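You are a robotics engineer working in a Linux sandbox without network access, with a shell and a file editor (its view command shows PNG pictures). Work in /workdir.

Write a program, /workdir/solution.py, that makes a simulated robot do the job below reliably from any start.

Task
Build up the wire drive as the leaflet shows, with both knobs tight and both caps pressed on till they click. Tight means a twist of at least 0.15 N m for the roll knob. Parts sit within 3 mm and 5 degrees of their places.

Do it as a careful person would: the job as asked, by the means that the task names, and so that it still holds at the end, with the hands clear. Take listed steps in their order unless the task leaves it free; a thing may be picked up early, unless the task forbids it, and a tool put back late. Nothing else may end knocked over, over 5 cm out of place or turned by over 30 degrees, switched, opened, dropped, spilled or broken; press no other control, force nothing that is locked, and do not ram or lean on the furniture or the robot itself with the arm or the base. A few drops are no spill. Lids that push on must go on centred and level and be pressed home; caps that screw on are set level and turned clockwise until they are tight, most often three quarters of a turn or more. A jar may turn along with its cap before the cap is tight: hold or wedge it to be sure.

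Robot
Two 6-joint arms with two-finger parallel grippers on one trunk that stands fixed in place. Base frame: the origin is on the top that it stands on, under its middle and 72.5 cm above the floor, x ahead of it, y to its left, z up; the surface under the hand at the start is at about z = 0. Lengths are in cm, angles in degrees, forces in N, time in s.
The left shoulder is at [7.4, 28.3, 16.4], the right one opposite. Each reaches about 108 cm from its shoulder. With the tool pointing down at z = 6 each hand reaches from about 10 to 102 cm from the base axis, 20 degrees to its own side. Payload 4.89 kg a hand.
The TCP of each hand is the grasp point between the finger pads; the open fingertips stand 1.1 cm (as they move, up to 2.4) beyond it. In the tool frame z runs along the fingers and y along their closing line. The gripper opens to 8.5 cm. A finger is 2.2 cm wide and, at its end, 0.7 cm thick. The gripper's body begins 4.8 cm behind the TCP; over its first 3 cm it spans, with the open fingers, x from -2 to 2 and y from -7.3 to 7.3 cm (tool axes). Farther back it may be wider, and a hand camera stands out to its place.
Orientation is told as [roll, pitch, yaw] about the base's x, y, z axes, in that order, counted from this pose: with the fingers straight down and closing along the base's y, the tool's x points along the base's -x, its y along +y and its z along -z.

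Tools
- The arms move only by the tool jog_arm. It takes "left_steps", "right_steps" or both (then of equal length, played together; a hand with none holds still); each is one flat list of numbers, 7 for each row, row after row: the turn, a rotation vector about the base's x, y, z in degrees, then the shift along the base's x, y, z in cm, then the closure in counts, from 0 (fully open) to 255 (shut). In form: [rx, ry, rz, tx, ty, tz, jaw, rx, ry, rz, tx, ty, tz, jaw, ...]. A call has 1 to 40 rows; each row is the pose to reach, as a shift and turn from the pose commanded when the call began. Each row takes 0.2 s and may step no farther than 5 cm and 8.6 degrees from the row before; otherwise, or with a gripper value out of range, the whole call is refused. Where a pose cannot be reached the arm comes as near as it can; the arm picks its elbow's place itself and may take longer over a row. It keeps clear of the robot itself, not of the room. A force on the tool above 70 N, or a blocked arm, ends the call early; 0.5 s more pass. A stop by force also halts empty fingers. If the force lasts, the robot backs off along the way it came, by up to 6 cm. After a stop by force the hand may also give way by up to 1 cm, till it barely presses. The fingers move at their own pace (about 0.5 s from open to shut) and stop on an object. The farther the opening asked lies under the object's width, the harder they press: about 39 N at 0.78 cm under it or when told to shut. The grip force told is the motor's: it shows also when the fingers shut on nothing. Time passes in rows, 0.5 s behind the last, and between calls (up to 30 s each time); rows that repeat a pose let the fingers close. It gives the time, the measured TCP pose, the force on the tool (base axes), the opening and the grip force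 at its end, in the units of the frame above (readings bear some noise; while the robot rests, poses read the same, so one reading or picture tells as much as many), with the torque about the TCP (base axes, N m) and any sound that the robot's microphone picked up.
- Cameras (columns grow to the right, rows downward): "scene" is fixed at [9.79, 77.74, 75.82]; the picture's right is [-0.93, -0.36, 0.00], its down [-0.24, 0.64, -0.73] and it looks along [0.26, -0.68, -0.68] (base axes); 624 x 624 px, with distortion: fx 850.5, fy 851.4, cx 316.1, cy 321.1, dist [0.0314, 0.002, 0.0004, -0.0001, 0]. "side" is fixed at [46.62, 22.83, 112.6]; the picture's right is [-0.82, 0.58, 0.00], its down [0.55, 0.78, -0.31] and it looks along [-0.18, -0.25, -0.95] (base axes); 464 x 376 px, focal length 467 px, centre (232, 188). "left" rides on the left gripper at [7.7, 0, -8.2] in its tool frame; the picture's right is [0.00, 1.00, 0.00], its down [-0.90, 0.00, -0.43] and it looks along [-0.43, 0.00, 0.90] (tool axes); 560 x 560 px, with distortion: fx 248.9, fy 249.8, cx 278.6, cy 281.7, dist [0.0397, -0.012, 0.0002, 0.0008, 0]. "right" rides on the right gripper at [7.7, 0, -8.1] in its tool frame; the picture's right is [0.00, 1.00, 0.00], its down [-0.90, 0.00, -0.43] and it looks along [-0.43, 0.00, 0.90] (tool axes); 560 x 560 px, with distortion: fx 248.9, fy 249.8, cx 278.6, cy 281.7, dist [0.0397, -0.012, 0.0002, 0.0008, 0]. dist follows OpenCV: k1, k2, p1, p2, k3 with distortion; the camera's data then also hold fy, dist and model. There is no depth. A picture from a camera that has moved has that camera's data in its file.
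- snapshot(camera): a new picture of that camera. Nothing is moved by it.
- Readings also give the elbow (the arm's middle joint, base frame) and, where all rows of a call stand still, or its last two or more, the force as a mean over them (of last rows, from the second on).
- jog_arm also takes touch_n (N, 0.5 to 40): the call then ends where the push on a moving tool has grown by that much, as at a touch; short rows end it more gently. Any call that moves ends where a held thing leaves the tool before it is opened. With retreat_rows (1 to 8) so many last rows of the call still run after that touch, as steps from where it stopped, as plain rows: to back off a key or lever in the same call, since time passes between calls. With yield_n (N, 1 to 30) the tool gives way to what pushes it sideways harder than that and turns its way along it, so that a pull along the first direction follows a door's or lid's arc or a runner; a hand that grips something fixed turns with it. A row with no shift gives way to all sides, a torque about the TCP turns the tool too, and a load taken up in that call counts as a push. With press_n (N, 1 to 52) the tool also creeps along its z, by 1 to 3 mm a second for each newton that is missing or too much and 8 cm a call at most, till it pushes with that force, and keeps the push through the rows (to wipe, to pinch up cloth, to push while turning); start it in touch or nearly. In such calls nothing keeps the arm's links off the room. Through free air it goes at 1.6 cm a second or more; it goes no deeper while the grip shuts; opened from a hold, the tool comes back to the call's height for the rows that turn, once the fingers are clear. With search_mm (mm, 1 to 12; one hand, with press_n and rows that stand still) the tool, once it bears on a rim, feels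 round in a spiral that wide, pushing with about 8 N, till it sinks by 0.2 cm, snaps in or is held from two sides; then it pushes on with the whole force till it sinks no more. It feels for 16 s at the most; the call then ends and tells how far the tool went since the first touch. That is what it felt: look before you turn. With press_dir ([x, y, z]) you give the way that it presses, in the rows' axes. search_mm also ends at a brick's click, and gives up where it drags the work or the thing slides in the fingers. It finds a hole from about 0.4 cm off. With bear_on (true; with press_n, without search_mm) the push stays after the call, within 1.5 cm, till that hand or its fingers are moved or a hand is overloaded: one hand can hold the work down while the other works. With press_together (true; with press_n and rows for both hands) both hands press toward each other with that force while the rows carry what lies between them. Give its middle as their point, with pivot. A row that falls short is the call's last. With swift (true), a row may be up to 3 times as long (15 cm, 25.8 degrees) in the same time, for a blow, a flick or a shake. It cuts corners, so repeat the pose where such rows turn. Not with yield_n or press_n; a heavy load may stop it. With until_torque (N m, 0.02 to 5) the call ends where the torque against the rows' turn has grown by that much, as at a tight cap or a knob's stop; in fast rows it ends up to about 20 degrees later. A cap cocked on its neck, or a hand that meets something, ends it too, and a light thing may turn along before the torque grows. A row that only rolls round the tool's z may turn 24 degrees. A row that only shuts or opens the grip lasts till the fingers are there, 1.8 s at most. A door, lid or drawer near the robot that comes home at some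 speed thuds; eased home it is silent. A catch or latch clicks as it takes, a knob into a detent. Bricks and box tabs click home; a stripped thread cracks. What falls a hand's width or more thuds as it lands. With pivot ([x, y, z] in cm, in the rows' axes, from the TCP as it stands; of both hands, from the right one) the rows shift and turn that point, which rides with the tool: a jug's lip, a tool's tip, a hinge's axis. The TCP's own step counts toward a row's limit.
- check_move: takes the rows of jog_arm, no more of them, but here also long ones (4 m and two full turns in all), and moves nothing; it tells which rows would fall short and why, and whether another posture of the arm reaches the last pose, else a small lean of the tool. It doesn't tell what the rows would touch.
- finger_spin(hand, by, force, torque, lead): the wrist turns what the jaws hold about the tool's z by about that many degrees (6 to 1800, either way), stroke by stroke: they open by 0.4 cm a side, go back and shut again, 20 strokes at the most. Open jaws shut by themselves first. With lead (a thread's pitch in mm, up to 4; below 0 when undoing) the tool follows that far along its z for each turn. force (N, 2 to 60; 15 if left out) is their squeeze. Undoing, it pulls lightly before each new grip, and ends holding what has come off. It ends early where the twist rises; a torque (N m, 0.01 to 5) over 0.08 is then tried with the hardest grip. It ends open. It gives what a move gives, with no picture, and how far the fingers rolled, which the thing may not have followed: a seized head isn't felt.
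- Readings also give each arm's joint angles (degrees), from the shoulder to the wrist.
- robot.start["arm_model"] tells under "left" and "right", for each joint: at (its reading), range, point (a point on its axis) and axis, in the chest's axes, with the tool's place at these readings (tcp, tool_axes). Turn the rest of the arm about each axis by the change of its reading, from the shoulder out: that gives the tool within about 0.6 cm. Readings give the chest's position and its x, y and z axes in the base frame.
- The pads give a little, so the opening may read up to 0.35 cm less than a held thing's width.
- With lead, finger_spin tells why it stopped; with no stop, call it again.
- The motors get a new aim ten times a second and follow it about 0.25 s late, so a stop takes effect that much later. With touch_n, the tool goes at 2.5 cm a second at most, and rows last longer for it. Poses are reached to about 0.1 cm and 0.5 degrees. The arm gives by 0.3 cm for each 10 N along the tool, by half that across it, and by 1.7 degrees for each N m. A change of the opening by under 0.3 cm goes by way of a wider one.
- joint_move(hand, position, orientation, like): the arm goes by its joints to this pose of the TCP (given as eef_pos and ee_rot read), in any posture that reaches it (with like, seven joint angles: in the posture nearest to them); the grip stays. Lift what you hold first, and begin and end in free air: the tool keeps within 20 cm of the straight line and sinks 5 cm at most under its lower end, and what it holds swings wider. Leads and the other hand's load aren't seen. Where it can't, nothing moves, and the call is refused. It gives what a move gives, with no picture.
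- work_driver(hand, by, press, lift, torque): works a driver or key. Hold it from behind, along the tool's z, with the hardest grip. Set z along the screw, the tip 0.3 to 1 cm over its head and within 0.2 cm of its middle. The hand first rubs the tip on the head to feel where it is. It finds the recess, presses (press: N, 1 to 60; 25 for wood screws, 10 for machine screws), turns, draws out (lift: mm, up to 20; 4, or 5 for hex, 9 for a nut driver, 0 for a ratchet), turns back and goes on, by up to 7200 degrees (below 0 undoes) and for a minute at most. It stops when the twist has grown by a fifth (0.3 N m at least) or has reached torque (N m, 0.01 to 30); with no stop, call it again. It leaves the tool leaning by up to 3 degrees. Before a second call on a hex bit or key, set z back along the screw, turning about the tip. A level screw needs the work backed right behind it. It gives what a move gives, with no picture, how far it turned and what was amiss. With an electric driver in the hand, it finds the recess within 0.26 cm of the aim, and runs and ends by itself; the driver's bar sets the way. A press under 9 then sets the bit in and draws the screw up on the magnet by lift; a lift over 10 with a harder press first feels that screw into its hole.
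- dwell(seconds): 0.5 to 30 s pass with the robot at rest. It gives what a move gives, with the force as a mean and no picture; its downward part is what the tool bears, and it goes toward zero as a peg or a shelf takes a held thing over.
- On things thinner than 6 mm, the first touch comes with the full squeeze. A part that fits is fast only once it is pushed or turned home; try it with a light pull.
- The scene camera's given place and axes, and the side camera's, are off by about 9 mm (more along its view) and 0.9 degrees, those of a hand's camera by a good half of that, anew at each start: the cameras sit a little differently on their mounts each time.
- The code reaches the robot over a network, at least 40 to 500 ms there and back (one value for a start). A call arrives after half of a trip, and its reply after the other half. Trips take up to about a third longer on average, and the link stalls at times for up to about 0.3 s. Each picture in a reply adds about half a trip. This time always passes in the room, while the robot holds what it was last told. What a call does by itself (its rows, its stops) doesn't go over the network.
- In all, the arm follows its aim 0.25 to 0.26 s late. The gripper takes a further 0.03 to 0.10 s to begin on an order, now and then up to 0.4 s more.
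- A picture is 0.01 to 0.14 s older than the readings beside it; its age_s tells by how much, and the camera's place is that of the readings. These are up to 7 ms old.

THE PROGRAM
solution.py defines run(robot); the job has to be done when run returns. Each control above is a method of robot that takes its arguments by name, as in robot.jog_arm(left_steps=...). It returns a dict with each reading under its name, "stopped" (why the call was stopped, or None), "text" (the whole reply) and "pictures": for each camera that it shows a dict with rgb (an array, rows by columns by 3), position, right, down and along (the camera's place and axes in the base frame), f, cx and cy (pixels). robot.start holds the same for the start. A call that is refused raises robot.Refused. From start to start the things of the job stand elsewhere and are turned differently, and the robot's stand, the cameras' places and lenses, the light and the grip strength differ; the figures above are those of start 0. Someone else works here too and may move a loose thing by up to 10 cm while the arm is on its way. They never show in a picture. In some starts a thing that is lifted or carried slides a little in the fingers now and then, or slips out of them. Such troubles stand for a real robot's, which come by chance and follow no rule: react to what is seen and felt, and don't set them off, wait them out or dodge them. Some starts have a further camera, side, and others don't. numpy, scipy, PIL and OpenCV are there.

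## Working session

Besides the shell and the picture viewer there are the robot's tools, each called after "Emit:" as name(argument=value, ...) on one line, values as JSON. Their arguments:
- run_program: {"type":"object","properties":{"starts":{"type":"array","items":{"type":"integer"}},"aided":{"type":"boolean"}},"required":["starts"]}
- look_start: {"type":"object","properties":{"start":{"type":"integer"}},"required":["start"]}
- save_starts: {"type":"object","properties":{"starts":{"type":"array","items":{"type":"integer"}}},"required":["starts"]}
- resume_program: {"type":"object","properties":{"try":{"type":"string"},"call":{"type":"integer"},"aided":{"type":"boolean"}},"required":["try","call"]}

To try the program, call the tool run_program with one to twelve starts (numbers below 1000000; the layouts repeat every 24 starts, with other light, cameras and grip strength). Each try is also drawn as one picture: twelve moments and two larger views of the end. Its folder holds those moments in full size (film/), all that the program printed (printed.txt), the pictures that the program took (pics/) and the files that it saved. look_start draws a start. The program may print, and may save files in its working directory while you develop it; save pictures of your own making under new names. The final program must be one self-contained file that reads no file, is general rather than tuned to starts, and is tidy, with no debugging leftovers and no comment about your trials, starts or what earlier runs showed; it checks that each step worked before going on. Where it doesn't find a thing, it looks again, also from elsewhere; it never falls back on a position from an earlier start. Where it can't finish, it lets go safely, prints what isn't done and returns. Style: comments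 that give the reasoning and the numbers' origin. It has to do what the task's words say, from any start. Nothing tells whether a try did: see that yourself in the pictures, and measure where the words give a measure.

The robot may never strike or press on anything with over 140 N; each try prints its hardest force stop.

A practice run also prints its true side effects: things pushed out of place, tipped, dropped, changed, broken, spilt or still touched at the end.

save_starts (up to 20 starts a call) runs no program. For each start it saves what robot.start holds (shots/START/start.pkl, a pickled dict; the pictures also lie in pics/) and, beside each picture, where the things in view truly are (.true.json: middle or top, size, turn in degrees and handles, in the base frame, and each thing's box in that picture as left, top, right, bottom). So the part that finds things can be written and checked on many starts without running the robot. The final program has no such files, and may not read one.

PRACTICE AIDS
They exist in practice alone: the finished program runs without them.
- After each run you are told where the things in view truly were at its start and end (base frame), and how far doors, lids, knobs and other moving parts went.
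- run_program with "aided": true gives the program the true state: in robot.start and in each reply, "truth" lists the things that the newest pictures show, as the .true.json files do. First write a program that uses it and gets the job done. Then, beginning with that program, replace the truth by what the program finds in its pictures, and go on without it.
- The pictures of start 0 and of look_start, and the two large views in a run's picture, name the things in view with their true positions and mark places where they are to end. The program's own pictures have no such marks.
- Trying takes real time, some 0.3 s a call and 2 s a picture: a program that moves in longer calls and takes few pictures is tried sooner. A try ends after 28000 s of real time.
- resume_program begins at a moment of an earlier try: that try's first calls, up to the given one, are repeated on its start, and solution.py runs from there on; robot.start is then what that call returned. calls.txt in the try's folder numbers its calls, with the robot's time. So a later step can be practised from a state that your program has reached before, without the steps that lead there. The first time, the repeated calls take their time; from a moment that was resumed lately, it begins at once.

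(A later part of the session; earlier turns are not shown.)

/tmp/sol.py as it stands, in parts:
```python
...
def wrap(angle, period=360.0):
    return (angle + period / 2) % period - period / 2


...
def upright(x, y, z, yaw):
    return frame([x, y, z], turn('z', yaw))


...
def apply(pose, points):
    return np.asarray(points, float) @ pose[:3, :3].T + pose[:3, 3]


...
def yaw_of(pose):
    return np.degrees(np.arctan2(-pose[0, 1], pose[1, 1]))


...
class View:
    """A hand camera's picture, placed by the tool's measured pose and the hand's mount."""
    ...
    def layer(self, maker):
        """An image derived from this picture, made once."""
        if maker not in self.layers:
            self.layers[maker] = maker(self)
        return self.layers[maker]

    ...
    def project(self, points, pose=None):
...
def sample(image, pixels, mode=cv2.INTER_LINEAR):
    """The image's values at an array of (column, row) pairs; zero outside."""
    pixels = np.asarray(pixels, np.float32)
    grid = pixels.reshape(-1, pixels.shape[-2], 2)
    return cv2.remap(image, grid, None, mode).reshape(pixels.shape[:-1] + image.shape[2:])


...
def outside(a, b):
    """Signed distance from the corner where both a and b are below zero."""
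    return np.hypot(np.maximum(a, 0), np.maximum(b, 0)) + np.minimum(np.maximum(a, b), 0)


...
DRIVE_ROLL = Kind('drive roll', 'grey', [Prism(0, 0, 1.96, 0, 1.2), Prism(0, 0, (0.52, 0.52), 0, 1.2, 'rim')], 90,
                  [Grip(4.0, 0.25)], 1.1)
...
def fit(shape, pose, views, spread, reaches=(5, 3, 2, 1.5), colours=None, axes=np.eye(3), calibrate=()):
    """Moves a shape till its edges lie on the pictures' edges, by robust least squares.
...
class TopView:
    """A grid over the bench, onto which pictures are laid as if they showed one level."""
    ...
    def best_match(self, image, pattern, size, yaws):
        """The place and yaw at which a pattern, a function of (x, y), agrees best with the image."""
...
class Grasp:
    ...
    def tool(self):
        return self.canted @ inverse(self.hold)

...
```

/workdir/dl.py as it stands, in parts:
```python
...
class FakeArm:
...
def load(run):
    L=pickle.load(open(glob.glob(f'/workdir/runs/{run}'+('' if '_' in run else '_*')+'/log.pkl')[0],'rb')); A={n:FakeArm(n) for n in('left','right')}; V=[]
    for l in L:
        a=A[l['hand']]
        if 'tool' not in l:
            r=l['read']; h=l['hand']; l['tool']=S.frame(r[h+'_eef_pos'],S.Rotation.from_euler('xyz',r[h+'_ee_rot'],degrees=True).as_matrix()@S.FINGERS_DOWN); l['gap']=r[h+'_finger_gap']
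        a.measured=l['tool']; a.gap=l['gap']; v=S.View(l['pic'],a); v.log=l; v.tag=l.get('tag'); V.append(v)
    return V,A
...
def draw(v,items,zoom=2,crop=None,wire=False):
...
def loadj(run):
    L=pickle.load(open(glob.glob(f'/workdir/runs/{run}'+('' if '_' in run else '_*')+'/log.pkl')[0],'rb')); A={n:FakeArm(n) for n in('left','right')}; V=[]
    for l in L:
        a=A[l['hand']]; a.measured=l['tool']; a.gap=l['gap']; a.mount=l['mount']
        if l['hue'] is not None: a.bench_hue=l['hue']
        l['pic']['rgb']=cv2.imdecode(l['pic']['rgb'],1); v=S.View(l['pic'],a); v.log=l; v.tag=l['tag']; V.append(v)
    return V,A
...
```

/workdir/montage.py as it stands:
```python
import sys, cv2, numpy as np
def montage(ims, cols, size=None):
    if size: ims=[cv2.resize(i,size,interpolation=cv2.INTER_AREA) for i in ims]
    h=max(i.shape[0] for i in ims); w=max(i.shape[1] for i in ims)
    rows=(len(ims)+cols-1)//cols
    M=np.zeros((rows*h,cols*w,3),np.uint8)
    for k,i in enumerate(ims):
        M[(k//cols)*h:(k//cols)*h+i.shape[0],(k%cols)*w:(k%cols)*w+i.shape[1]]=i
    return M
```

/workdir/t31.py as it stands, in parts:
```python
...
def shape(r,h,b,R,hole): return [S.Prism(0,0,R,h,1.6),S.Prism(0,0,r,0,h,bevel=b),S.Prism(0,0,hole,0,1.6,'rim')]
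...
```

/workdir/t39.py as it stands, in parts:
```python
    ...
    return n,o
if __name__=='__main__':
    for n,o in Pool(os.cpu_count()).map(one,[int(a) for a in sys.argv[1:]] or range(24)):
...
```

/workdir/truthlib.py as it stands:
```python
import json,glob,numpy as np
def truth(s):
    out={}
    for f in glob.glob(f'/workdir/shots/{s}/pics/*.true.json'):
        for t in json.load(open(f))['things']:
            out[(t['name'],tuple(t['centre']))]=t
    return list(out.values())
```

```bash
cd /workdir && cat src/p4_find.py
```

```text
# ---------------------------------------------------------------------------- finding things

def hues(rgb):
    """Greenness and warmth as log ratios, which shadows leave nearly unchanged."""
    red, green, blue = np.log(cv2.GaussianBlur(rgb, (0, 0), 0.6) + 6).transpose(2, 0, 1)
    return green - (red + blue) / 2, red - blue


def bench_hue(views):
    """The bench's hue in one camera: the commonest greenish one in its overview pictures."""
    greenness, warmth = np.concatenate([np.array(hues(view.rgb[:view.size * 3 // 5])).reshape(2, -1) for view in views], 1)
    keep = (greenness > 0.08) & (abs(warmth) < 0.5)
    for _ in range(3):
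        hue = np.median(greenness[keep]), np.median(warmth[keep])
        keep = (abs(greenness - hue[0]) < 0.05) & (abs(warmth - hue[1]) < 0.1)
    return hue


COLOURS = ['grey', 'yellow', 'red', 'blue']


def colour_layers(view):
    """For each pixel, how surely it is grey, yellow, red or blue; the bench is none of them.

    Counted from the bench's hue, grey things (steel, black, paper) lie 0.1 to 0.17 lower in
    greenness and red ones 0.4 lower; yellow and blue ones lie over 0.6 away in warmth.
    """
    greenness, warmth = hues(view.rgb)
    greenness, warmth = greenness - view.arm.bench_hue[0], warmth - view.arm.bench_hue[1]

    def over(value, limit, softness):
        return np.clip((value - limit) / softness + 0.5, 0, 1)

    warm, blue = over(warmth, 0.3, 0.2), over(-warmth, 0.3, 0.2)
    red = warm * over(-greenness, 0.22, 0.1)
    grey = over(-greenness, 0.065, 0.04)
    # A black part's sides take on the bench's hue, but are under half as bright as it.
    bench, light = (1 - grey) * (1 - warm - blue), cv2.GaussianBlur(view.rgb[..., 1], (0, 0), 0.6)
    around = cv2.blur(bench * light, (61, 61)) / (cv2.blur(bench, (61, 61)) + 1e-3)
    grey = np.maximum(grey, over(-light / (around + 1), -0.5, 0.15)) * (1 - warm - blue)
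    return np.dstack([grey, warm - red, red, blue]).astype(np.float32)


class TopView:
    """A grid over the bench, onto which pictures are laid as if they showed one level."""

    def __init__(self, low, high, cell):
        self.cell = cell
        self.points = np.stack(np.meshgrid(*[np.arange(a, b, cell) for a, b in zip(low, high)], indexing='ij'), -1)

    def colours(self, view, z):
        """The colour layers at this level, and where the view shows it at all."""
        pixels = view.project(np.dstack([self.points, np.full(self.points.shape[:2], z)]))
        shown = sample(1 - view.layer(finger_mask) - view.hidden, pixels) > 0.99
        return sample(view.layer(colour_layers), pixels), shown

    def section(self, views, z):
        """Where something may stand at this level: no view sees the bench through there.

        Things that only hide a spot from one side drop out. Also returns the mean colours.
        """
        filled, total, count = 1.0, 0.0, 0
        for view in views:
            colours, shown = self.colours(view, z)
            filled = np.minimum(filled, np.where(shown, colours.sum(2), 1))
            total, count = total + colours * shown[..., None], count + shown
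        return filled, total / np.maximum(count, 1)[..., None]

    def best_match(self, image, pattern, size, yaws):
        """The place and yaw at which a pattern, a function of (x, y), agrees best with the image."""
        reach = int(size / self.cell)
        offsets = np.stack(np.meshgrid(*[np.arange(-reach, reach + 1) * self.cell] * 2, indexing='ij'), -1)
        best = (-np.inf,)
        for yaw in yaws:
            kernel = pattern(*(offsets @ turn('z', yaw)[:2, :2]).transpose(2, 0, 1)).astype(np.float32)
            score = cv2.filter2D(image.astype(np.float32), -1, kernel, borderType=cv2.BORDER_CONSTANT)
            cell = np.unravel_index(score.argmax(), score.shape)
            best = max(best, (score[cell] / kernel.clip(0).sum(), *self.points[cell], yaw))
        return best


def slab(half, border):
    """A pattern that asks for a filled rectangle with nothing round it."""
    def pattern(x, y):
        distance = outside(abs(x) - half[0], abs(y) - half[1])
        return np.where(distance < 0, 1.0, np.where(distance < border, -1.0, 0.0))
    return pattern


# What the arms can reach of the bench, with the wall behind it.
WORKSPACE = (-8, -66), (80, 66)


def calibrate(pose, views):
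    """Fits the fixture's pose and the cameras' mounts together. Returns the pose and its support."""
    arms = list({view.arm.name: view.arm for view in views}.values())
    spread = (1, 1, 0, 0, 0, 3)
    pose, _ = fit(FIXTURE[:1], pose, views, spread, (16, 10, 6, 4, 3), colours=['grey'], calibrate=arms)
    return fit(FIXTURE, pose, views, spread, (3, 2, 1.5, 1.5), calibrate=arms)


def find_fixture(views):
    """The fixture is the grey slab of the plate's size that stands free at the plate's height."""
    top = TopView(*WORKSPACE, 0.4)
    filled, colours = top.section(views, PLATE_TOP)
    score, x, y, yaw = top.best_match(filled * colours[..., 0], slab(FIXTURE[0].half, 3), 17, range(-90, 90, 3))
    if score < 0.4:
        return None
    # The plate looks the same half a turn round; its posts and pins do not.
    arms = list({view.arm.name: view.arm for view in views}.values())
    pose, _ = fit(FIXTURE[:1], upright(x, y, 0, yaw), views, (1, 1, 0, 0, 0, 3), (9, 6, 4, 3), colours=['grey'], calibrate=arms)
    fits = [fit(FIXTURE, pose @ upright(0, 0, 0, half_turn), views, (0.3, 0.3, 0, 0, 0, 1), (2, 2)) for half_turn in (0, 180)]
    return max(fits, key=lambda result: result[1])[0]


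# The wall, and the strip before it on which the bench's blue uprights stand.
WALL = [Prism(10, 0, (10, 150), 0, 150, 'none'), Prism(0, 0, (4.5, 150), 0, 0.5, 'none')]
# The leaflet is a sheet of 42 x 31 that leans back; x runs up the sheet.
LEAFLET = [Prism(15.5, 0, (15.5, 21.0), -20, 0, 'none')]
LEAFLET_LEAN = frame(np.zeros(3), turn('y', -62.3))


def find_surroundings(views):
    """The wall and the leaflet, as (shape, pose) pairs."""
    top = TopView(*WORKSPACE, 0.5)
    filled, _ = top.section(views, 0.2)
    bench = top.points[cv2.erode((filled < 0.3).astype(np.uint8), np.ones((3, 3))) > 0]
    # The wall is the line that the most bench touches, with no bench behind it.
    lines = []
    for yaw in np.arange(-30, 30.1, 0.5):
        depth = bench @ turn('z', yaw)[:2, 0]
        limit = np.percentile(depth, 99.9)
        lines.append((np.sum(depth > limit - 2), limit + 0.5, yaw))
    _, limit, yaw = max(lines)
    wall = upright(0, 0, 0, yaw) @ frame([limit, 0, 0])
    found = [(WALL, wall)]

    def front_edge(x, y):
        distance = outside(-x, abs(y) - LEAFLET[0].half[1])
        return np.where(distance < 0, 1.0, -1.0) * (abs(distance) < 2) * (x < 12)

    filled *= apply(inverse(wall), np.dstack([top.points, filled * 0]))[..., 0] < -0.5
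    score, x, y, yaw = top.best_match(filled, front_edge, 27, np.arange(-60, 60.1, 1.5))
    if score > 0.5:
        sheet, spread = [replace(LEAFLET[0], foot=-0.1, shows='all')], (1.5, 1.5, 0, 0, 0, 3)
        pose, _ = fit(sheet, upright(x, y, 0, yaw) @ LEAFLET_LEAN, views, spread, (14, 10, 6, 4), colours=['grey'])
        found.append((LEAFLET, fit(sheet, pose, views, spread, (3, 2))[0]))
    return found


def bare_spots(views):
    """Points of a 2 cm grid round which the pictures show 4 cm of bare bench."""
    top = TopView(*WORKSPACE, 0.5)
    bare = cv2.erode((top.section(views, 0.2)[0] < 0.3).astype(np.uint8), np.ones((17, 17)), borderValue=0)
    return top.points[::4, ::4][bare[::4, ::4] > 0]


@dataclass(eq=False)
class Part:
    kind: Kind
    pose: np.ndarray
    support: float = 1.0    # the share of its edges that the pictures bore out
    fallen: 'Part' = None   # the fallen part for which it only stands in
    close_looks: int = 0

    @property
    def body(self):
        return self.kind.shape, self.pose

    @property
    def surface(self):
        return apply(self.pose, np.vstack([prism.surface() for prism in self.kind.shape]))

    @property
    def lowest(self):
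        return self.surface[:, 2].min()


def hole_contrast(kind, pose, views):
    """How strongly the pictures change across the rims of a part's holes, at just this pose."""
    strengths = []
    for view in views:
        edges = outline(view, [prism for prism in kind.shape if prism.shows == 'rim'], pose)
        if len(edges):
            across = 0.06 * np.cross(pose[:3, 2], edges[:, 1])
            inner, outer = [sample(view.layer(contrast_image), view.project(edges[:, 0] + way)) for way in (across, -across)]
            strengths.append(np.sqrt(np.linalg.norm(outer - inner, axis=1)))
    return np.concatenate(strengths).mean() if strengths else 0.0


def coloured_body(kind):
    """What shows of a part by its colour: of steel only the top, as its sides mirror the bench."""
    body = kind.shape[0]
    return replace(body, foot=body.top - 0.1) if kind in (SPACER, DRIVE_ROLL) else body


def locate(kind, pose, views):
    """Finds a part that stands near this pose.

    A guide's outline tells little of its yaw, and a pressure arm's long sides fit anywhere along
    them, so these two are tried from several starts.
    """
    starts = {GUIDE: [upright(0, 0, 0, yaw) for yaw in range(0, 180, 20)],
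              LEVER: [upright(x, 0, 0, 0) for x in (0, -1.2, -0.6, 0.6, 1.2)]}.get(kind, [np.eye(4)])
    return max((fit_standing(kind, pose @ start, views) for start in starts), key=lambda part: part.support)


def fit_standing(kind, pose, views, slack=0.5):
    """Fits a part that stands on the bench within about `slack` of this pose."""
    pixels_per_cm = views[0].focal[0] / min(np.linalg.norm(view.eye - pose[:3, 3]) for view in views)
    spread = (slack, slack, 0, 0, 0, 20 * bool(kind.symmetry))
    pose, _ = fit([coloured_body(kind)], pose, views, spread, np.geomspace(slack * pixels_per_cm + 2, 4, 3), COLOURS)
    if kind is DRIVE_ROLL:      # its outline gives its place; its square hole is tried at every yaw
        pose, _ = fit(kind.shape[:1], pose, views, spread, (2, 1.5))
        pose = max((pose @ upright(0, 0, 0, yaw) for yaw in range(-45, 45, 5)),
                   key=lambda trial: hole_contrast(kind, trial, views))
    return Part(kind, *fit(kind.shape, pose, views, spread, (2, 1.5, 1.5)))


def colour_share(part, views):
    """How much of the part's body has its colour, over all views that show the place."""
    body = part.kind.shape[0]
    ring = apply(part.pose, 0.8 * body.contour(0.5)[0] + 0.8 * body.top * UP)
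    coloured = shown = 0.0
    for view in views:
        free = sample(1 - view.layer(finger_mask) - view.hidden, view.project(ring)) > 0.5
        coloured += free @ sample(view.layer(colour_layers), view.project(ring))[:, COLOURS.index(part.kind.colour)]
        shown += free.sum()
    return coloured / max(shown, 1)


def shows_at(part, views):
    """Whether the pictures show the part at its pose.

    Where a part sits, over 0.4 of its edge points lie on edges, and on an empty seat fewer, but
    for a guide's pocket, which only the colour tells from the guide.
    """
    pose, support = fit(part.kind.shape, part.pose, views, (0.12, 0.12, 0, 0, 0, 1.5), (3.5, 2.5, 2, 1.5))
    return support > 0.4 and colour_share(part, views) > 0.4 and difference(pose, part.pose)[0] < 0.4


def clearest_views(middle, radius, views):
    """The three nearest views that show bench all round this spot, so that nothing hides it."""
    angles = np.radians(range(0, 360, 10))
    ring = middle + (radius + 1.0) * np.c_[np.cos(angles), np.sin(angles), 0 * angles]
    rated = []
    for view in views:
        pixels = view.project(np.vstack([middle, ring]))
        shown = sample(1 - view.layer(finger_mask) - view.hidden, pixels) > 0.5
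        bench = shown & (sample(view.layer(colour_layers), pixels).sum(1) < 0.5)
        slant = view.eye - middle
        if shown[0] and bench[1:].mean() > 0.4:
            rated.append((bench[1:].mean() ** 2 * slant[2] / (slant @ slant), view))
    rated.sort(key=lambda entry: -entry[0])
    return [view for rating, view in rated[:3] if rating > 0.5 * rated[0][0]]


def identify(view, blob, views):
    """The standing part that best explains a blob of one view, judged by all views."""
    pixels = np.argwhere(blob)[:, ::-1]
    amounts = view.layer(colour_layers)[blob].sum(0)
    shares = dict(zip(COLOURS, amounts / amounts.sum()))
    trials = []
    for kind in KINDS:
        body = coloured_body(kind)
        level = (body.foot + body.top) / 2
        (x, y), sides, yaw = cv2.minAreaRect(view.on_level(pixels, level)[:, :2].astype(np.float32))
        yaw += 90 * (sides[1] > sides[0])
        # Brass that mirrors a lamp looks white. A slantwise look lengthens a part by its height.
        share = shares[kind.colour] + 0.5 * shares['grey'] * (kind is GUIDE)
        size = 2 * np.max(body.half)
        if share < 0.3 or not 0.6 * size < max(sides) < 1.2 * size + 1.5 * body.top:
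            continue
        clear = clearest_views(np.array([x, y, level]), size / 2, views) or [view]
        turns = (0, 180) if kind.symmetry == 360 else (0,)
        parts = [locate(kind, upright(x, y, 0, yaw + extra), clear) for extra in turns]
        trials.append(max(parts, key=lambda part: hole_contrast(kind, part.pose, clear) if kind is GUARD else part.support))
    return max(trials, key=lambda part: part.support, default=None)


def find_parts(views, fixed):
    """The loose parts that stand on the bench; `fixed` lists the (shape, pose) of all else.

    A part is a patch of its own amid the bench's green in at least one view.
    """
    parts = []
    for view in views:
        view.hidden = body_mask(view, fixed)
    for view in views:
        unexplained = view.layer(finger_mask) + view.hidden + body_mask(view, [part.body for part in parts]) == 0
        patches = (view.layer(colour_layers).sum(2) > 0.5) & unexplained
        count, labels, stats, middles = cv2.connectedComponentsWithStats(patches.astype(np.uint8))
        for k in range(1, count):
            spot = view.on_level(middles[k], 1.0)[0]
            ray = view.eye - spot
            area = stats[k, cv2.CC_STAT_AREA] * (ray @ view.pose[:3, 2] / view.focal[0]) ** 2
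            if 1.5 < area < 350 and np.hypot(*ray[:2]) < 1.3 * ray[2] and gap_between(spot[None], fixed) > 0.5:
                part = identify(view, labels == k, views)
                if part and part.support > 0.55 and colour_share(part, views) > 0.5:
                    if gap_between(part.pose[None, :3, 3], fixed + [other.body for other in parts]) > 0.5:
                        parts.append(part)
    return parts
```

```bash
cd /workdir && cat src/p1_core.py; cat dl.py; cat t36.py; cat src/dev_log.py
```

```text
"""Builds up the wire drive with two arms, guided by the two hand cameras.

Lengths are in cm and angles in degrees, in the robot's base frame (the bench top is z = 0).
"""
from collections import Counter
from dataclasses import dataclass, replace
from functools import lru_cache
from itertools import islice, product

import cv2
import numpy as np
from scipy.spatial.transform import Rotation

UP = np.array([0.0, 0.0, 1.0])


class Failed(Exception):
    """A step did not work; the message says what was seen or felt."""


# ---------------------------------------------------------------------------- frames

def turn(axis, degrees):
    return Rotation.from_euler(axis, degrees, degrees=True).as_matrix()


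def wrap(angle, period=360.0):
    return (angle + period / 2) % period - period / 2


def frame(position, rotation=np.eye(3)):
    pose = np.eye(4)
    pose[:3, :3], pose[:3, 3] = rotation, position
    return pose


def upright(x, y, z, yaw):
    return frame([x, y, z], turn('z', yaw))


def lifted(pose, height):
    return frame(height * UP) @ pose


def apply(pose, points):
    return np.asarray(points, float) @ pose[:3, :3].T + pose[:3, 3]


def inverse(pose):
    return frame(-pose[:3, :3].T @ pose[:3, 3], pose[:3, :3].T)


def nudge(step):
    """A small motion from six numbers: the shift, then a rotation vector in radians."""
    return frame(step[:3], Rotation.from_rotvec(step[3:6]).as_matrix())


def yaw_of(pose):
    return np.degrees(np.arctan2(-pose[0, 1], pose[1, 1]))


def tilt_of(pose):
    return np.degrees(np.arccos(np.clip(pose[2, 2], -1, 1)))


def difference(first, second):
    """How far two poses lie apart, in cm and in degrees."""
    change = inverse(first) @ second
    return np.linalg.norm(change[:3, 3]), np.degrees(Rotation.from_matrix(change[:3, :3]).magnitude())


FINGERS_DOWN = np.diag([-1.0, 1.0, -1.0])


def tool_pose(x, y, z, yaw, lean=0.0):
    """The fingers close along the yaw's y; lean tips them toward the camera's side."""
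    return frame([x, y, z], turn('z', yaw) @ turn('y', lean) @ FINGERS_DOWN)


# ---------------------------------------------------------------------------- pictures

# The hand camera in the tool frame, from the robot's description: it looks 25.6 degrees inward.
CAMERA_MOUNT = frame([7.7, 0.0, -8.2], turn('y', -25.57) @ turn('z', 90))


class View:
    """A hand camera's picture, placed by the tool's measured pose and the hand's mount."""

    def __init__(self, picture, arm):
        self.arm, self.tool, self.gap = arm, arm.measured.copy(), arm.gap
        self.rgb = np.asarray(picture['rgb'], np.float32)
        self.size = self.rgb.shape[0]
        # The given centre counts from the picture's corner, array indices from a pixel's middle.
        self.focal = np.array([picture['f'], picture.get('fy', picture['f'])])
        self.centre = np.array([picture['cx'], picture['cy']]) - 0.5
        self.dist = np.array(picture.get('dist', np.zeros(5)), float)
        self.layers = {}
        self.hidden = 0.0       # a mask of known things that stand before what is looked for

    def layer(self, maker):
        """An image derived from this picture, made once."""
        if maker not in self.layers:
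            self.layers[maker] = maker(self)
        return self.layers[maker]

    @property
    def pose(self):
        return self.tool @ self.arm.mount

    @property
    def eye(self):
        return self.pose[:3, 3]

    def project(self, points, pose=None):
        local = apply(inverse(self.pose if pose is None else pose), points)
        depth = np.maximum(local[..., 2], 0.1)
        x, y = local[..., 0] / depth, local[..., 1] / depth
        k1, k2, p1, p2 = self.dist[:4]
        r2 = np.minimum(x * x + y * y, 3.0)     # the lens model only holds inside the picture
        gain = 1 + k1 * r2 + k2 * r2 * r2
        return np.stack([x * gain + 2 * p1 * x * y + p2 * (r2 + 2 * x * x),
                         y * gain + 2 * p2 * x * y + p1 * (r2 + 2 * y * y)], -1) * self.focal + self.centre

    def on_level(self, pixels, z):
        """Where the rays of these pixels meet the height z."""
        matrix = np.array([[self.focal[0], 0, self.centre[0]], [0, self.focal[1], self.centre[1]], [0, 0, 1]])
        flat = cv2.undistortPoints(np.asarray(pixels, float).reshape(-1, 1, 2), matrix, self.dist)[:, 0]
        rays = np.c_[flat, np.ones(len(flat))] @ self.pose[:3, :3].T
        return self.eye + rays * ((z - self.eye[2]) / np.minimum(rays[:, 2], -1e-3))[:, None]


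def sample(image, pixels, mode=cv2.INTER_LINEAR):
    """The image's values at an array of (column, row) pairs; zero outside."""
    pixels = np.asarray(pixels, np.float32)
    grid = pixels.reshape(-1, pixels.shape[-2], 2)
    return cv2.remap(image, grid, None, mode).reshape(pixels.shape[:-1] + image.shape[2:])


# ---------------------------------------------------------------------------- arms

OPEN = 8.5


def tip_length(gap):
    """How far the fingertips stand beyond the TCP: the fingers swing forward as they close."""
    return np.interp(gap, [1.8, 2.5, 3.5, 4.5, 5.8, 7.2, 8.5], [2.41, 2.38, 2.3, 2.18, 1.93, 1.55, 1.08])


def blend(start, end, share):
    spin = Rotation.from_matrix(end[:3, :3] @ start[:3, :3].T).as_rotvec()
    return frame(start[:3, 3] + share * (end - start)[:3, 3], Rotation.from_rotvec(share * spin).as_matrix() @ start[:3, :3])


def between(start, end, stride):
    """Poses from start (left out) to end, at most stride cm and 8 degrees apart."""
    count = int(np.ceil(max(np.divide(difference(start, end), (stride, 8)).max(), 1)))
    return [blend(start, end, k / count) for k in range(1, count + 1)]


class Arm:
    """One arm with its gripper and camera. `aim` is the commanded pose, which rows count from."""

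    def __init__(self, robot, name):
        self.robot, self.name = robot, name
        self.side = 1 if name == 'left' else -1
        self.base = np.array(robot.start['arm_model'][name]['point'][0][:2])
        self.mount = CAMERA_MOUNT.copy()
        self.jaw = 0.0
        self.read(robot.start)
        self.aim = self.measured.copy()

    def read(self, reply):
        self.reply = reply
        attitude = Rotation.from_euler('xyz', reply[self.name + '_ee_rot'], degrees=True).as_matrix()
        self.measured = frame(reply[self.name + '_eef_pos'], attitude @ FINGERS_DOWN)
        self.gap = reply[self.name + '_finger_gap']
        self.twist = self.side * reply[self.name + '_joint angles'][-1]    # the right arm's readings are mirrored
        return reply

    def look(self):
        return View(self.robot.snapshot(camera=self.name)['pictures'][self.name], self)

    def rows(self, poses):
        flat, last = [], np.zeros(3)
        for pose in poses:
            spin = Rotation.from_matrix(pose[:3, :3] @ self.aim[:3, :3].T).as_rotvec(degrees=True)
            # Past half a turn, the same attitude is told the long way round, so that the rows run on.
            other = spin * (1 - 360 / max(np.linalg.norm(spin), 1e-6))
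            last = min(spin, other, key=lambda option: np.linalg.norm(option - last))
            flat += [*last, *(pose[:3, 3] - self.aim[:3, 3]), self.jaw]
        return [float(value) for value in flat]

    def can_follow(self, way):
        """Asks the robot whether these poses are in reach and clear of its own body."""
        return 'fall short' not in self.robot.check_move(**{self.name + '_steps': self.rows(way)})['text']

    def set_opening(self, gap):
        """The opening that the next rows ask for; it falls by 0.0336 cm a count."""
        self.jaw = float(np.clip((8.52 - gap) / 0.0336, 0, 255))

    def play(self, poses, **options):
        """One call of jog_arm. Returns why it ended early, or None."""
        reply = self.read(self.robot.jog_arm(**{self.name + '_steps': self.rows(poses)}, **options))
        stopped = reply['stopped'] or ('out of reach' if 'out of reach' in reply['text'] else None)
        if stopped and 'touch_n' in options:        # the aim stays on the rows' line, as far along as the tool got
            self.aim = min(between(self.aim, poses[-1], 0.02), key=lambda pose: np.linalg.norm((pose - self.measured)[:3, 3]))
        else:
            self.aim = self.measured.copy() if stopped or 'press_n' in options else poses[-1]
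        return stopped

    def follow(self, way, stride=3.5, settle=0, **options):
        """Goes through the poses in short rows, and holds the last for `settle` rows more."""
        poses = [self.aim]
        for pose in way:
            if not np.allclose(pose, poses[-1], atol=0.01) or len(poses) == 1 and pose is way[-1]:
                poses += between(poses[-1], pose, stride)
        poses = poses[1:] + poses[-1:] * settle
        for first in range(0, len(poses), 40):
            stopped = self.play(poses[first:first + 40], **options)
            if stopped:
                return stopped
        return None

    def move(self, way, **options):
        """Follows a way through free air; to be stopped on it is a failure."""
        start, stopped = self.aim, self.follow(way, **options)
        if stopped == 'out of reach':       # the way back is the one sure way on from there
            passed = np.argmin([difference(pose, self.measured)[0] for pose in way])
            self.follow(way[:passed][::-1] + [start])
        if stopped:
            raise Failed(f'the {self.name} arm did not get through: {stopped}')
        # Each move misses by some 0.07 at random, so only a share of the miss is put down to the aim.
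        self.aim = blend(self.aim, self.measured, 0.3)

    def spin(self, by, **options):
        """Turns what the fingers hold, stroke by stroke. Returns how far they rolled and why they stopped."""
        reply = self.read(self.robot.finger_spin(hand=self.name, by=by, **options))
        self.aim = self.measured.copy()
        return reply['fingers rolled'], reply['stopped']

    def grip(self, gap):
        """Sets the fingers where the hand is; a gap of 0 is the hardest grip."""
        self.set_opening(gap)
        self.play([self.aim] * 2)
import pickle,glob,cv2,numpy as np,importlib.util,subprocess,os,sys
import warnings; warnings.simplefilter('ignore')
from montage import montage
from truthlib import truth
np.set_printoptions(suppress=True,linewidth=200,precision=2)
src=''.join(open(f).read() for f in sorted(glob.glob('/workdir/src/p*.py')))
open('/tmp/sol.py','w').write(src); sys.path.insert(0,'/tmp'); import sol as S
class FakeArm:
    def __init__(s,name): s.name=name; s.mount=S.CAMERA_MOUNT.copy(); s.side=1 if name=='left' else -1; s.base=np.array([6,42.*s.side])
def load(run):
    L=pickle.load(open(glob.glob(f'/workdir/runs/{run}'+('' if '_' in run else '_*')+'/log.pkl')[0],'rb')); A={n:FakeArm(n) for n in('left','right')}; V=[]
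    for l in L:
        a=A[l['hand']]
        if 'tool' not in l:
            r=l['read']; h=l['hand']; l['tool']=S.frame(r[h+'_eef_pos'],S.Rotation.from_euler('xyz',r[h+'_ee_rot'],degrees=True).as_matrix()@S.FINGERS_DOWN); l['gap']=r[h+'_finger_gap']
        a.measured=l['tool']; a.gap=l['gap']; v=S.View(l['pic'],a); v.log=l; v.tag=l.get('tag'); V.append(v)
    return V,A
def sethue(V,A):
    for a in A.values():
        vs=[v for v in V if v.arm is a][:4]
        if vs: a.bench_hue=S.bench_hue(vs)
def draw(v,items,zoom=2,crop=None,wire=False):
    im=cv2.resize(np.ascontiguousarray(v.rgb[:,:,::-1]).astype(np.uint8),None,fx=zoom,fy=zoom,interpolation=cv2.INTER_CUBIC)
    for shape,pose in items:
        if wire:
            P=np.vstack([p.contour(.3)[0]+[p.x,p.y,z] for p in shape for z in(p.foot,p.top)]); P=S.apply(pose,P); miss=np.zeros(len(P))
        else:
            E=S.outline(v,shape,pose); P=E[:,0]
            if not len(P): continue
            miss,_=S.match_edges(v,E,2)
        for u,m in zip(v.project(P),miss):
            if abs(u).max()<2000: cv2.circle(im,tuple(((u+.5)*zoom).astype(int)),1,(255,0,255) if abs(m)<.7 else (0,0,255),-1)
    if crop is not None:
        x0,y0,x1,y1=[int(c*zoom) for c in crop]; im=cv2.copyMakeBorder(im,400,400,400,400,0)[y0+400:y1+400,x0+400:x1+400]
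    return im
def tr(V):
    T={}
    for v in V:
        for t in v.log.get('truth') or []: T[tuple(t['centre'])]=t
    return [t for t in T.values() if 'leaf' not in t['name']]
BASES=[(S.ARM_FOOT,S.frame([6,42*s,0])) for s in(1,-1)]
def loadcal(run):
    V,A=load(run); sethue(V,A); F,M=pickle.load(open(glob.glob(f'runs/{run}*/cal.pkl')[0] if '_' not in run else f'runs/{run}/cal.pkl','rb'))
    for k in A: A[k].mount=M[k]
    return V,A,F
def crop(v,p,r=3.5,size=110,layer=False):
    u=v.project(np.array([p]))[0]; k=r*249/np.linalg.norm(v.eye-p)
    if not(0<u[0]<560 and 0<u[1]<420): return None
    src=v.rgb[:,:,::-1] if not layer else v.layer(S.colour_layers)@np.array([[200,200,200],[0,220,255],[0,0,255],[255,120,0]],np.float32)
    M=np.array([[size/2/k,0,size/2-u[0]*size/2/k],[0,size/2/k,size/2-u[1]*size/2/k]])
    return cv2.warpAffine(np.ascontiguousarray(src),M,(size,size),flags=cv2.INTER_CUBIC).clip(0,255).astype(np.uint8)
KN={k.name:k for k in S.KINDS}
def loadj(run):
    L=pickle.load(open(glob.glob(f'/workdir/runs/{run}'+('' if '_' in run else '_*')+'/log.pkl')[0],'rb')); A={n:FakeArm(n) for n in('left','right')}; V=[]
    for l in L:
        a=A[l['hand']]; a.measured=l['tool']; a.gap=l['gap']; a.mount=l['mount']
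        if l['hue'] is not None: a.bench_hue=l['hue']
        l['pic']['rgb']=cv2.imdecode(l['pic']['rgb'],1); v=S.View(l['pic'],a); v.log=l; v.tag=l['tag']; V.append(v)
    return V,A
def fixedj(V):
    W=[v for v in V if v.tag=='look_from'][:8]; F=[v.log['fixture'] for v in V if v.log['fixture'] is not None][0]
    for a in {v.arm.name:v.arm for v in V}.values(): a.mount=([v for v in V if v.arm is a and v.log['fixture'] is not None] or [v for v in V if v.arm is a])[0].log['mount']
    return [(S.TRUNK,np.eye(4))]+BASES+S.find_surroundings(W)+[(S.FIXTURE,F)],F
from dl import *
ims=[]
for run,k in (('023_start1010',21),('021_start67',20),('023_start1004',23)):
    V,A=loadj(run); v=V[k]; v.arm.mount=v.log['mount']; kind=KN[v.log['kind']]; hold=v.log['hold']
    spread=(0.2, 0.03, 0.2, 0, 6, 0); row=[]
    for x, z in [(0, 0), (0.5, 0), (-0.5, 0), (1.1, 0), (-1.1, 0), (0, 0.5)]:
        start=v.tool@S.frame([x,0,z])@hold
        pose,sup=S.fit(kind.shape,start,[v],spread,(4,3,2,1.5),axes=v.tool[:3,:3])
        h=S.inverse(v.tool)@pose
        print(run,x,z,'%.2f'%sup,(h-hold)[:3,3],'%.1f'%S.difference(h,hold)[1],len(S.outline(v,kind.shape,pose)))
        row.append((sup,pose))
    u=v.project(S.apply(v.tool@hold,[[0,0,1.2]]))[0]
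    for pose in (row[0][1],max(row[1:],key=lambda r:r[0])[1]):
        ims.append(draw(v,[(kind.shape,pose)],zoom=3,crop=(u[0]-55,u[1]-55,u[0]+55,u[1]+55))[:325,:325])
cv2.imwrite('v/a.png',np.vstack([np.hstack(ims[0::2]),np.hstack(ims[1::2])]))


import pickle, sys, time, traceback
LOG=[]; TRACE=open('trace.txt','w'); STATE={'seen':set(),'truth':{}, 'calls':0,'t':0}
def note(*a): print('[%d %.0f]'%(STATE['calls'],STATE['t']),*a,file=TRACE,flush=True)
def P(T): return '(%.2f %.2f %.2f|%.1f %.1f)'%(*T[:3,3],yaw_of(T),min(tilt_of(T),180-tilt_of(T))*(-1 if T[2,2]<0 and T[2,0]<-.1 else 1))
class Spy:
    Refused=None
    def __init__(s,r): s.r=r; s.start=r.start; s.Refused=r.Refused
    def __getattr__(s,n):
        f=getattr(s.r,n)
        def call(**k):
            o=f(**k); STATE['calls']+=1; STATE['t']=o.get('time',STATE['t']); STATE['last']=o
            ex=[l for l in o['text'].split('\n') if not l.startswith(('time','chest','left_','right_')) and 'joints allow' not in l and 'every row' not in l and ('so far' not in l or l not in STATE['seen'])]; STATE['seen']|=set(ex)
            if n not in('snapshot','check_move') and (ex or 'touch_n' in k or 'press_n' in k):
                h=k.get('hand') or ('left' if 'left_steps' in k else 'right')
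                note('   ',n,{a:b for a,b in k.items() if 'steps' not in a},o.get(h+'_eef_pos',''),o.get(h+'_force',''),o.get(h+'_finger_gap',''),[e[:230].replace("the force on the tool changed by as much as was asked; the commanded pose now lies on the row's line, as far along as the tool got",'touch') for e in ex])
            return o
        return call
_look=Arm.look
def look(s):
    v=_look(s); o=STATE['last']; J=STATE['job']; pic=dict(o['pictures'][s.name]); pic['rgb']=cv2.imencode('.png',np.asarray(pic['rgb']).astype(np.uint8))[1]
    LOG.append(dict(tag=(lambda f: 'inspect' if f.f_code.co_name=='look_from' and f.f_back.f_code.co_name=='inspect' else f.f_code.co_name)(sys._getframe(1)),call=STATE['calls'],hand=s.name,pic=pic,truth=o.get('truth'),tool=v.tool,gap=v.gap,mount=s.mount.copy(),hue=getattr(s,'bench_hue',None),
        loose=[(p.kind.name,p.pose) for p in J.loose],fixture=J.fixture,step=len(J.seated),hold=None if not J.held else J.hold.copy(),kind=J.held.kind.name if J.held else None))
    if J.held and o.get('truth'):
        T=v.tool@J.hold; k=J.held.kind; c=apply(T,[0,0,max(p.top for p in k.shape)/2])
        t=min([t for t in o['truth'] if t['name']==k.name] or [None],key=lambda t:0 if t is None else np.linalg.norm(t['centre']-c))
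        if t: note('    look',len(LOG)-1,'held err(tool)',(v.tool[:3,:3].T@(t['centre']-c)).round(2),'yaw %.0f'%wrap(t['yaw']-yaw_of(T),k.symmetry or 1e-9),'tilt',t['tilt'])
    return v
Arm.look=look
def traced(name,show):
    f=getattr(Job,name)
    def g(s,*a,**k):
        t0=time.process_time()
        try: r=f(s,*a,**k)
        except Failed as e:
            note(name,'FAILED',e); raise
        m=show(s,r,*a)
        if m is not None: note(name,m,'cpu %.1f'%(time.process_time()-t0))
        return r
    setattr(Job,name,g)
def TR(p):
    c=apply(p.pose,[0,0,p.kind.height/2]); ts=[]
    for l in LOG[::-1][:16]:
        ts+=[t for t in l['truth'] or [] if t['name']==p.kind.name and l['call']>STATE.get('rel',0)]
    t=min(ts,key=lambda t:np.linalg.norm(t['centre']-c),default=None)
    return '%s mid%s tilt %.0f sup %.2f | true %s'%(p.kind.name,c.round(1),tilt_of(p.pose),p.support,t and ((t['centre']-c).round(1),t.get('tilt')))
_lg=Job.let_go
def lg(s,arm): STATE['rel']=STATE['calls']; return _lg(s,arm)
Job.let_go=lg
def G(g): return '%s %s %s w%.1f tool%s room %.2f'%(g.arm.name,g.part.kind.name,P(g.part.pose),g.grip.width,P(g.tool),g.room)
traced('survey',lambda s,r,*a:'F%s %d loose %s'%(P(s.fixture),len(s.loose),[(p.kind.name.split()[-1],round(float(p.pose[0,3])),round(float(p.pose[1,3])),round(float(p.support),2)) for p in s.loose if p.support<.62]))
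traced('plan_direct',lambda s,r,*a:'none' if r is None else G(r[0])+' yaw %.0f'%r[1])
traced('drag',lambda s,r,*a:P(a[2])+str(r.round(1)))
traced('plan_fetch',lambda s,r,*a:'none' if r is None else G(r))
traced('pick',lambda s,r,g:'%s %s gap %.2f'%(r,P(g.part.pose),g.arm.gap))
traced('check_hold',lambda s,r,*a:None)
traced('set_down',lambda s,r,*a:str(r.round(1)))
traced('inspect',lambda s,r,*a:'%s %s'%(a[1].round(1),TR(r)))
traced('hunt',lambda s,r,*a:TR(r))
traced('recover',lambda s,r,*a:'ok')
traced('insert',lambda s,r,*a:'SEATED %d'%len(s.seated))
_init=Job.__init__
def init(s,r): STATE['job']=s; _init(s,r)
Job.__init__=init
_run=run
def run(robot):
    try: _run(Spy(robot))
    except Exception: note(traceback.format_exc()); raise
    finally:
        pickle.dump(LOG,open('log.pkl','wb')); print('seated',len(STATE['job'].seated),'t',STATE['t'],'calls',STATE['calls'])

_fit=fit
def fit(*a,**k):
    r=_fit(*a,**k); c=sys._getframe(1).f_code.co_name
    if c=='shows_at' or c=='check_hold' and not sys._getframe(1).f_locals['fits']: note('    ',c,'sup %.2f'%r[1],'diff %.2f %.1f'%difference(a[1],r[0]))
    return r
```

```bash
cd /workdir && cat > t43.py <<'E'
from dl import *
R=pickle.load(open('/tmp/rolls.pkl','rb'))
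out=[]
cache={}
for run,k,e in R:
    if run not in cache:
        cache={run:loadj(run)}
    V,A=cache[run]; v=V[k]
    # the hover views of the same roll
    prev=[u for u in V[max(0,k-4):k] if u.tag=='pick']
    def pack(u):
        l=dict(u.log); l['pic']=dict(l['pic']); return l
    out.append(dict(run=run,k=k,e=e,held=pack(v),hover=pack(prev[-1]) if prev else None, after=pack(V[k+1]) if k+1<len(V) else None))
pickle.dump(out,open('/tmp/rollviews.pkl','wb')); print(len(out))
E
ls /tmp/rolls.pkl && time python3 t43.py
cat > t44.py <<'E'
from dl import *
R=pickle.load(open('/tmp/rollviews.pkl','rb'))
def mk(l):
    a=FakeArm(l['hand']); a.measured=l['tool']; a.gap=l['gap']; a.mount=l['mount']; a.bench_hue=l['hue']
    v=S.View(l['pic'],a); v.log=l; return v
if __name__=='__main__':
    R.sort(key=lambda r:-abs(r['e']))
    ims=[]
    for r in R[:6]+R[-2:]:
        v=mk(r['held']); T=v.tool@v.log['hold']; u=v.project(S.apply(T,[[0,0,1.2]]))[0]
        a=draw(v,[],zoom=3,crop=(u[0]-45,u[1]-45,u[0]+45,u[1]+45))[:268,:268].copy()
        cv2.putText(a,'%s %.1f'%(r['run'],r['e']),(4,14),0,.45,(0,255,255),1)
        b=draw(v,[(S.DRIVE_ROLL.shape,T)],zoom=3,crop=(u[0]-45,u[1]-45,u[0]+45,u[1]+45))[:268,:268]
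        ims.append(np.hstack([a,b]))
    cv2.imwrite('v/a.png',np.vstack([np.hstack(ims[i:i+2]) for i in range(0,8,2)]))
E
python3 t44.py
```

```text
/tmp/rolls.pkl
65
real	0m35.383s
user	0m31.567s
sys	0m3.803s
```

View /workdir/v/a.png

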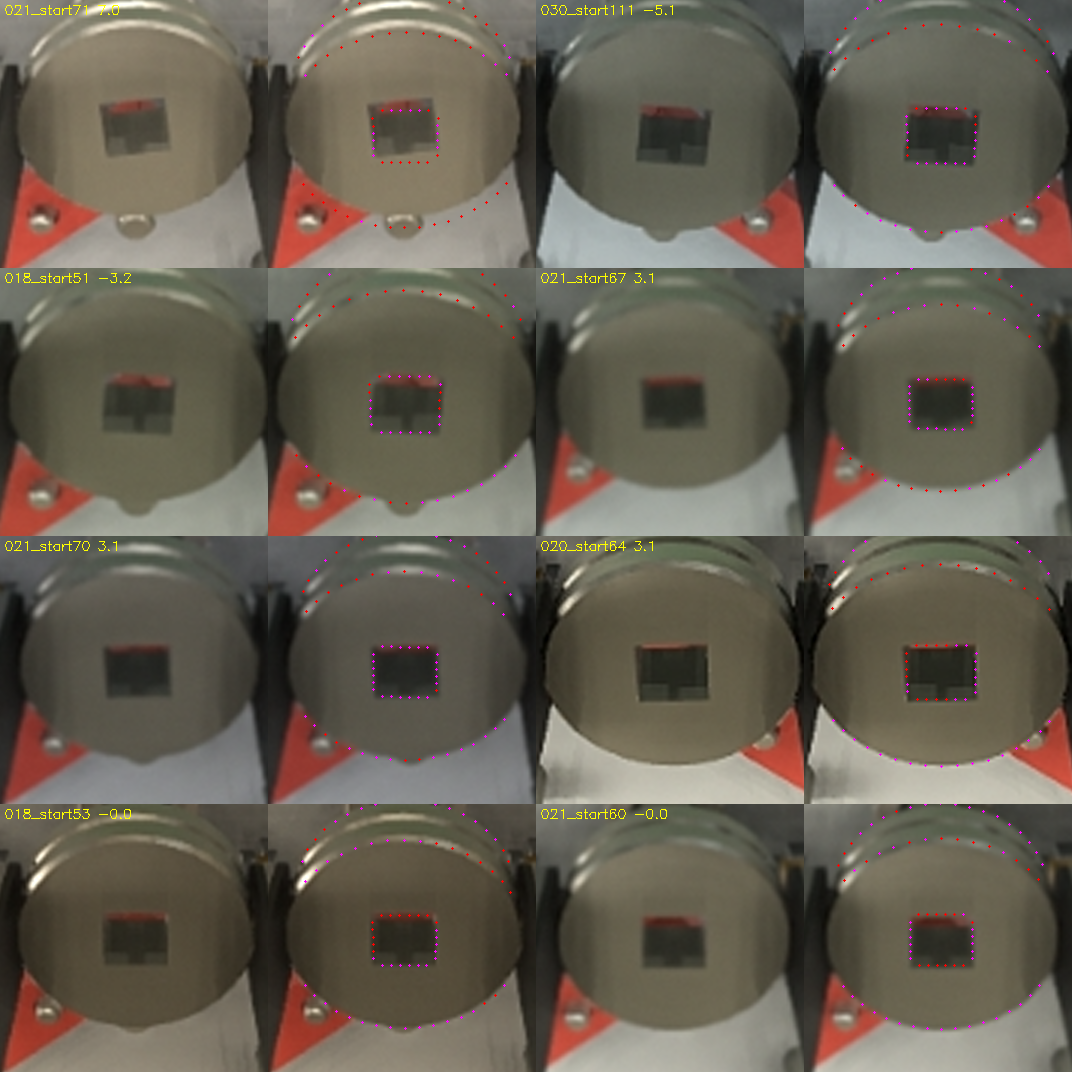

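```bash
cd /workdir && cat > t45.py <<'E'
from t44 import *
K=S.DRIVE_ROLL
def rect(v,T,cell=0.02,r=1.2):
    top=S.TopView((-r,-r),(r,r),cell)
    P=S.apply(T,np.dstack([top.points,np.full(top.points.shape[:2],1.2)]))
    return top,S.sample(v.layer(S.contrast_image),v.project(P),cv2.INTER_CUBIC)
def A(v,T,lim=8):
    top,im=rect(v,T)
    rr=np.linalg.norm(top.points,axis=2)
    face=np.median(im[(rr>.9)&(rr<1.2)],0)
    un=np.clip(np.linalg.norm(im-face,axis=2)/lim,0,1)
    def pat(x,y):
        d=S.outside(abs(x)-.52,abs(y)-.52); return -d*np.exp(-(d/.08)**2)
    return top.best_match(un,pat,.95,np.arange(-12,12.1,.5))[3]
def B(v,T):
    pose,_=S.fit(K.shape[:1],T,[v],(.2,.2,0,0,0,0),(4,3,2,1.5))
    pose,s=S.fit(K.shape[1:],pose,[v],(.1,.1,0,0,0,20),(3,2,1.5,1.5))
    return S.wrap(S.yaw_of(pose)-S.yaw_of(T),90)
def C(v,T,p=1,sig=1.5):
    top,im=rect(v,T)
    im=cv2.GaussianBlur(im,(0,0),sig)
    gx,gy=np.gradient(im,axis=(0,1))
    z=(gx+1j*gy); w=np.linalg.norm(top.points,axis=2)<.95
    z2=(z**2).sum(2); m=abs(z2)
    return np.degrees(np.angle((w*z2**2/(m+1e-9)**(2-p/2)).sum()))/4
def D(v,T,p=.5,w=.05):
    top,im=rect(v,T)
    g=(np.linalg.norm(np.gradient(cv2.GaussianBlur(im,(0,0),1),axis=(0,1)),axis=(0,3)))**p
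    def pat(x,y):
        d=S.outside(abs(x)-.52,abs(y)-.52); return np.exp(-(d/w)**2)
    return top.best_match(g,pat,.85,np.arange(-12,12.1,.5))[3]
if __name__=='__main__':
  M={'none':lambda v,T:0,'A8':A,'A15':lambda v,T:A(v,T,15),'B':B,'C1':C,'C2':lambda v,T:C(v,T,2),'D':D,'D1':lambda v,T:D(v,T,1)}
  E={k:[] for k in M}
  for r in R:
    v=mk(r['held']); T=v.tool@v.log['hold']
    for k,f in M.items(): E[k].append(r['e']-f(v,T))
  for k,e in E.items(): e=np.array(e); print(k,'mean %.2f std %.2f'%(e.mean(),e.std()),np.sort(abs(e))[-6:])
E
time python3 t45.py
```

```text
none mean 0.19 std 1.63 [3.06 3.1  3.11 3.15 5.09 6.95]
A8 mean 0.06 std 1.57 [2.25 3.03 3.06 3.15 5.09 6.95]
A15 mean 0.08 std 1.13 [2.1  2.17 2.21 3.06 3.11 3.53]
B mean -0.05 std 1.49 [2.87 2.87 2.88 3.23 3.5  4.74]
C1 mean -0.02 std 0.62 [1.06 1.19 1.27 1.49 1.57 1.62]
C2 mean -0.04 std 0.66 [1.28 1.31 1.31 1.43 1.48 1.65]
D mean 0.09 std 0.82 [1.66 1.71 1.72 1.83 1.91 2.03]
D1 mean 0.06 std 0.97 [1.83 1.91 2.02 2.06 2.22 2.53]
real	0m20.082s
user	0m20.179s
sys	0m0.096s
```

```bash
cd /workdir && cat > t46.py <<'E'
from t44 import *
from t45 import rect,K
def C(v,T,p=1,sig=1.5,rad=.95,cell=.02,thr=0):
    top,im=rect(v,T,cell)
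    if sig: im=cv2.GaussianBlur(im,(0,0),sig)
    gx,gy=np.gradient(im,axis=(0,1))
    z=(gx+1j*gy); w=np.linalg.norm(top.points,axis=2)<rad
    z2=(z**2).sum(2); m=abs(z2)
    s=(w*z2**2/(m+1e-9)**(2-p/2))
    return np.degrees(np.angle(s.sum()))/4,abs(s.sum())/abs(s).sum()
H=[];G=[]
for r in R:
    v=mk(r['held']); H.append((v,v.tool@v.log['hold'],r['e']))
    if r['hover']:
        u=mk(r['hover']); ts=[t for t in u.log['truth'] or [] if t['name']=='drive roll' and t['centre'][2]<1]
        if ts:
            t=min(ts,key=lambda t:np.linalg.norm(np.array(t['centre'])[:2]-u.tool[:2,3]))
            G.append((u,S.upright(*t['centre'][:2],0,0),t['yaw']))
for name,D in(('held',H),('hover',G)):
  for kw in [{},dict(sig=.01),dict(sig=3),dict(sig=0,cell=.04),dict(sig=1,cell=.04),dict(rad=1.1),dict(rad=.85),dict(p=.5),dict(p=1.5),dict(p=2),dict(p=4)]:
    o=np.array([(S.wrap(e-a,90),c) for v,T,e in D for a,c in [C(v,T,**kw)]]); e=o[:,0]
    print(name,len(e),kw,'mean %.2f std %.2f'%(e.mean(),e.std()),np.sort(abs(e))[-4:],'coh',np.sort(o[:,1])[:3])
E
time python3 t46.py
```

```text
held 65 {} mean -0.02 std 0.62 [1.27 1.49 1.57 1.62] coh [0.38 0.41 0.46]
held 65 {'sig': 0.01} mean -0.01 std 0.65 [1.35 1.43 1.54 2.15] coh [0.32 0.34 0.42]
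held 65 {'sig': 3} mean -0.04 std 0.76 [1.52 1.74 1.93 2.17] coh [0.38 0.41 0.42]
held 65 {'sig': 0, 'cell': 0.04} mean -0.02 std 0.64 [1.31 1.69 1.75 1.79] coh [0.35 0.37 0.43]
held 65 {'sig': 1, 'cell': 0.04} mean -0.03 std 0.69 [1.57 1.58 1.76 2.02] coh [0.39 0.42 0.45]
held 65 {'rad': 1.1} mean -0.03 std 0.63 [1.23 1.52 1.58 1.6 ] coh [0.35 0.37 0.44]
held 65 {'rad': 0.85} mean -0.03 std 0.61 [1.33 1.37 1.55 1.57] coh [0.4  0.44 0.49]
held 65 {'p': 0.5} mean 0.01 std 0.69 [1.35 1.64 1.79 1.96] coh [0.27 0.3  0.33]
held 65 {'p': 1.5} mean -0.03 std 0.62 [1.32 1.34 1.43 1.58] coh [0.42 0.53 0.53]
held 65 {'p': 2} mean -0.04 std 0.66 [1.31 1.43 1.48 1.65] coh [0.44 0.54 0.58]
held 65 {'p': 4} mean -0.09 std 0.98 [2.09 2.1  2.96 4.19] coh [0.43 0.52 0.63]
hover 65 {} mean -0.15 std 0.52 [1.07 1.1  1.11 1.33] coh [0.47 0.56 0.58]
hover 65 {'sig': 0.01} mean -0.09 std 0.53 [1.05 1.15 1.15 1.2 ] coh [0.45 0.52 0.54]
hover 65 {'sig': 3} mean -0.19 std 0.72 [1.41 1.59 1.9  2.96] coh [0.4  0.53 0.58]
hover 65 {'sig': 0, 'cell': 0.04} mean -0.08 std 0.67 [1.3  1.32 1.42 2.12] coh [0.47 0.54 0.56]
hover 65 {'sig': 1, 'cell': 0.04} mean -0.15 std 0.58 [1.06 1.22 1.4  1.63] coh [0.45 0.56 0.6 ]
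hover 65 {'rad': 1.1} mean -0.20 std 0.64 [1.16 1.37 1.98 2.36] coh [0.39 0.54 0.54]
hover 65 {'rad': 0.85} mean -0.12 std 0.49 [1.03 1.03 1.04 1.06] coh [0.53 0.58 0.61]
hover 65 {'p': 0.5} mean -0.29 std 0.79 [1.68 1.71 2.12 2.21] coh [0.33 0.44 0.45]
hover 65 {'p': 1.5} mean -0.07 std 0.46 [0.94 0.96 0.96 1.  ] coh [0.59 0.62 0.66]
hover 65 {'p': 2} mean -0.04 std 0.46 [0.95 0.97 0.99 1.04] coh [0.65 0.67 0.7 ]
hover 65 {'p': 4} mean -0.02 std 0.54 [1.04 1.05 1.14 1.36] coh [0.72 0.75 0.79]
real	0m4.124s
user	0m2.924s
sys	0m1.398s
```

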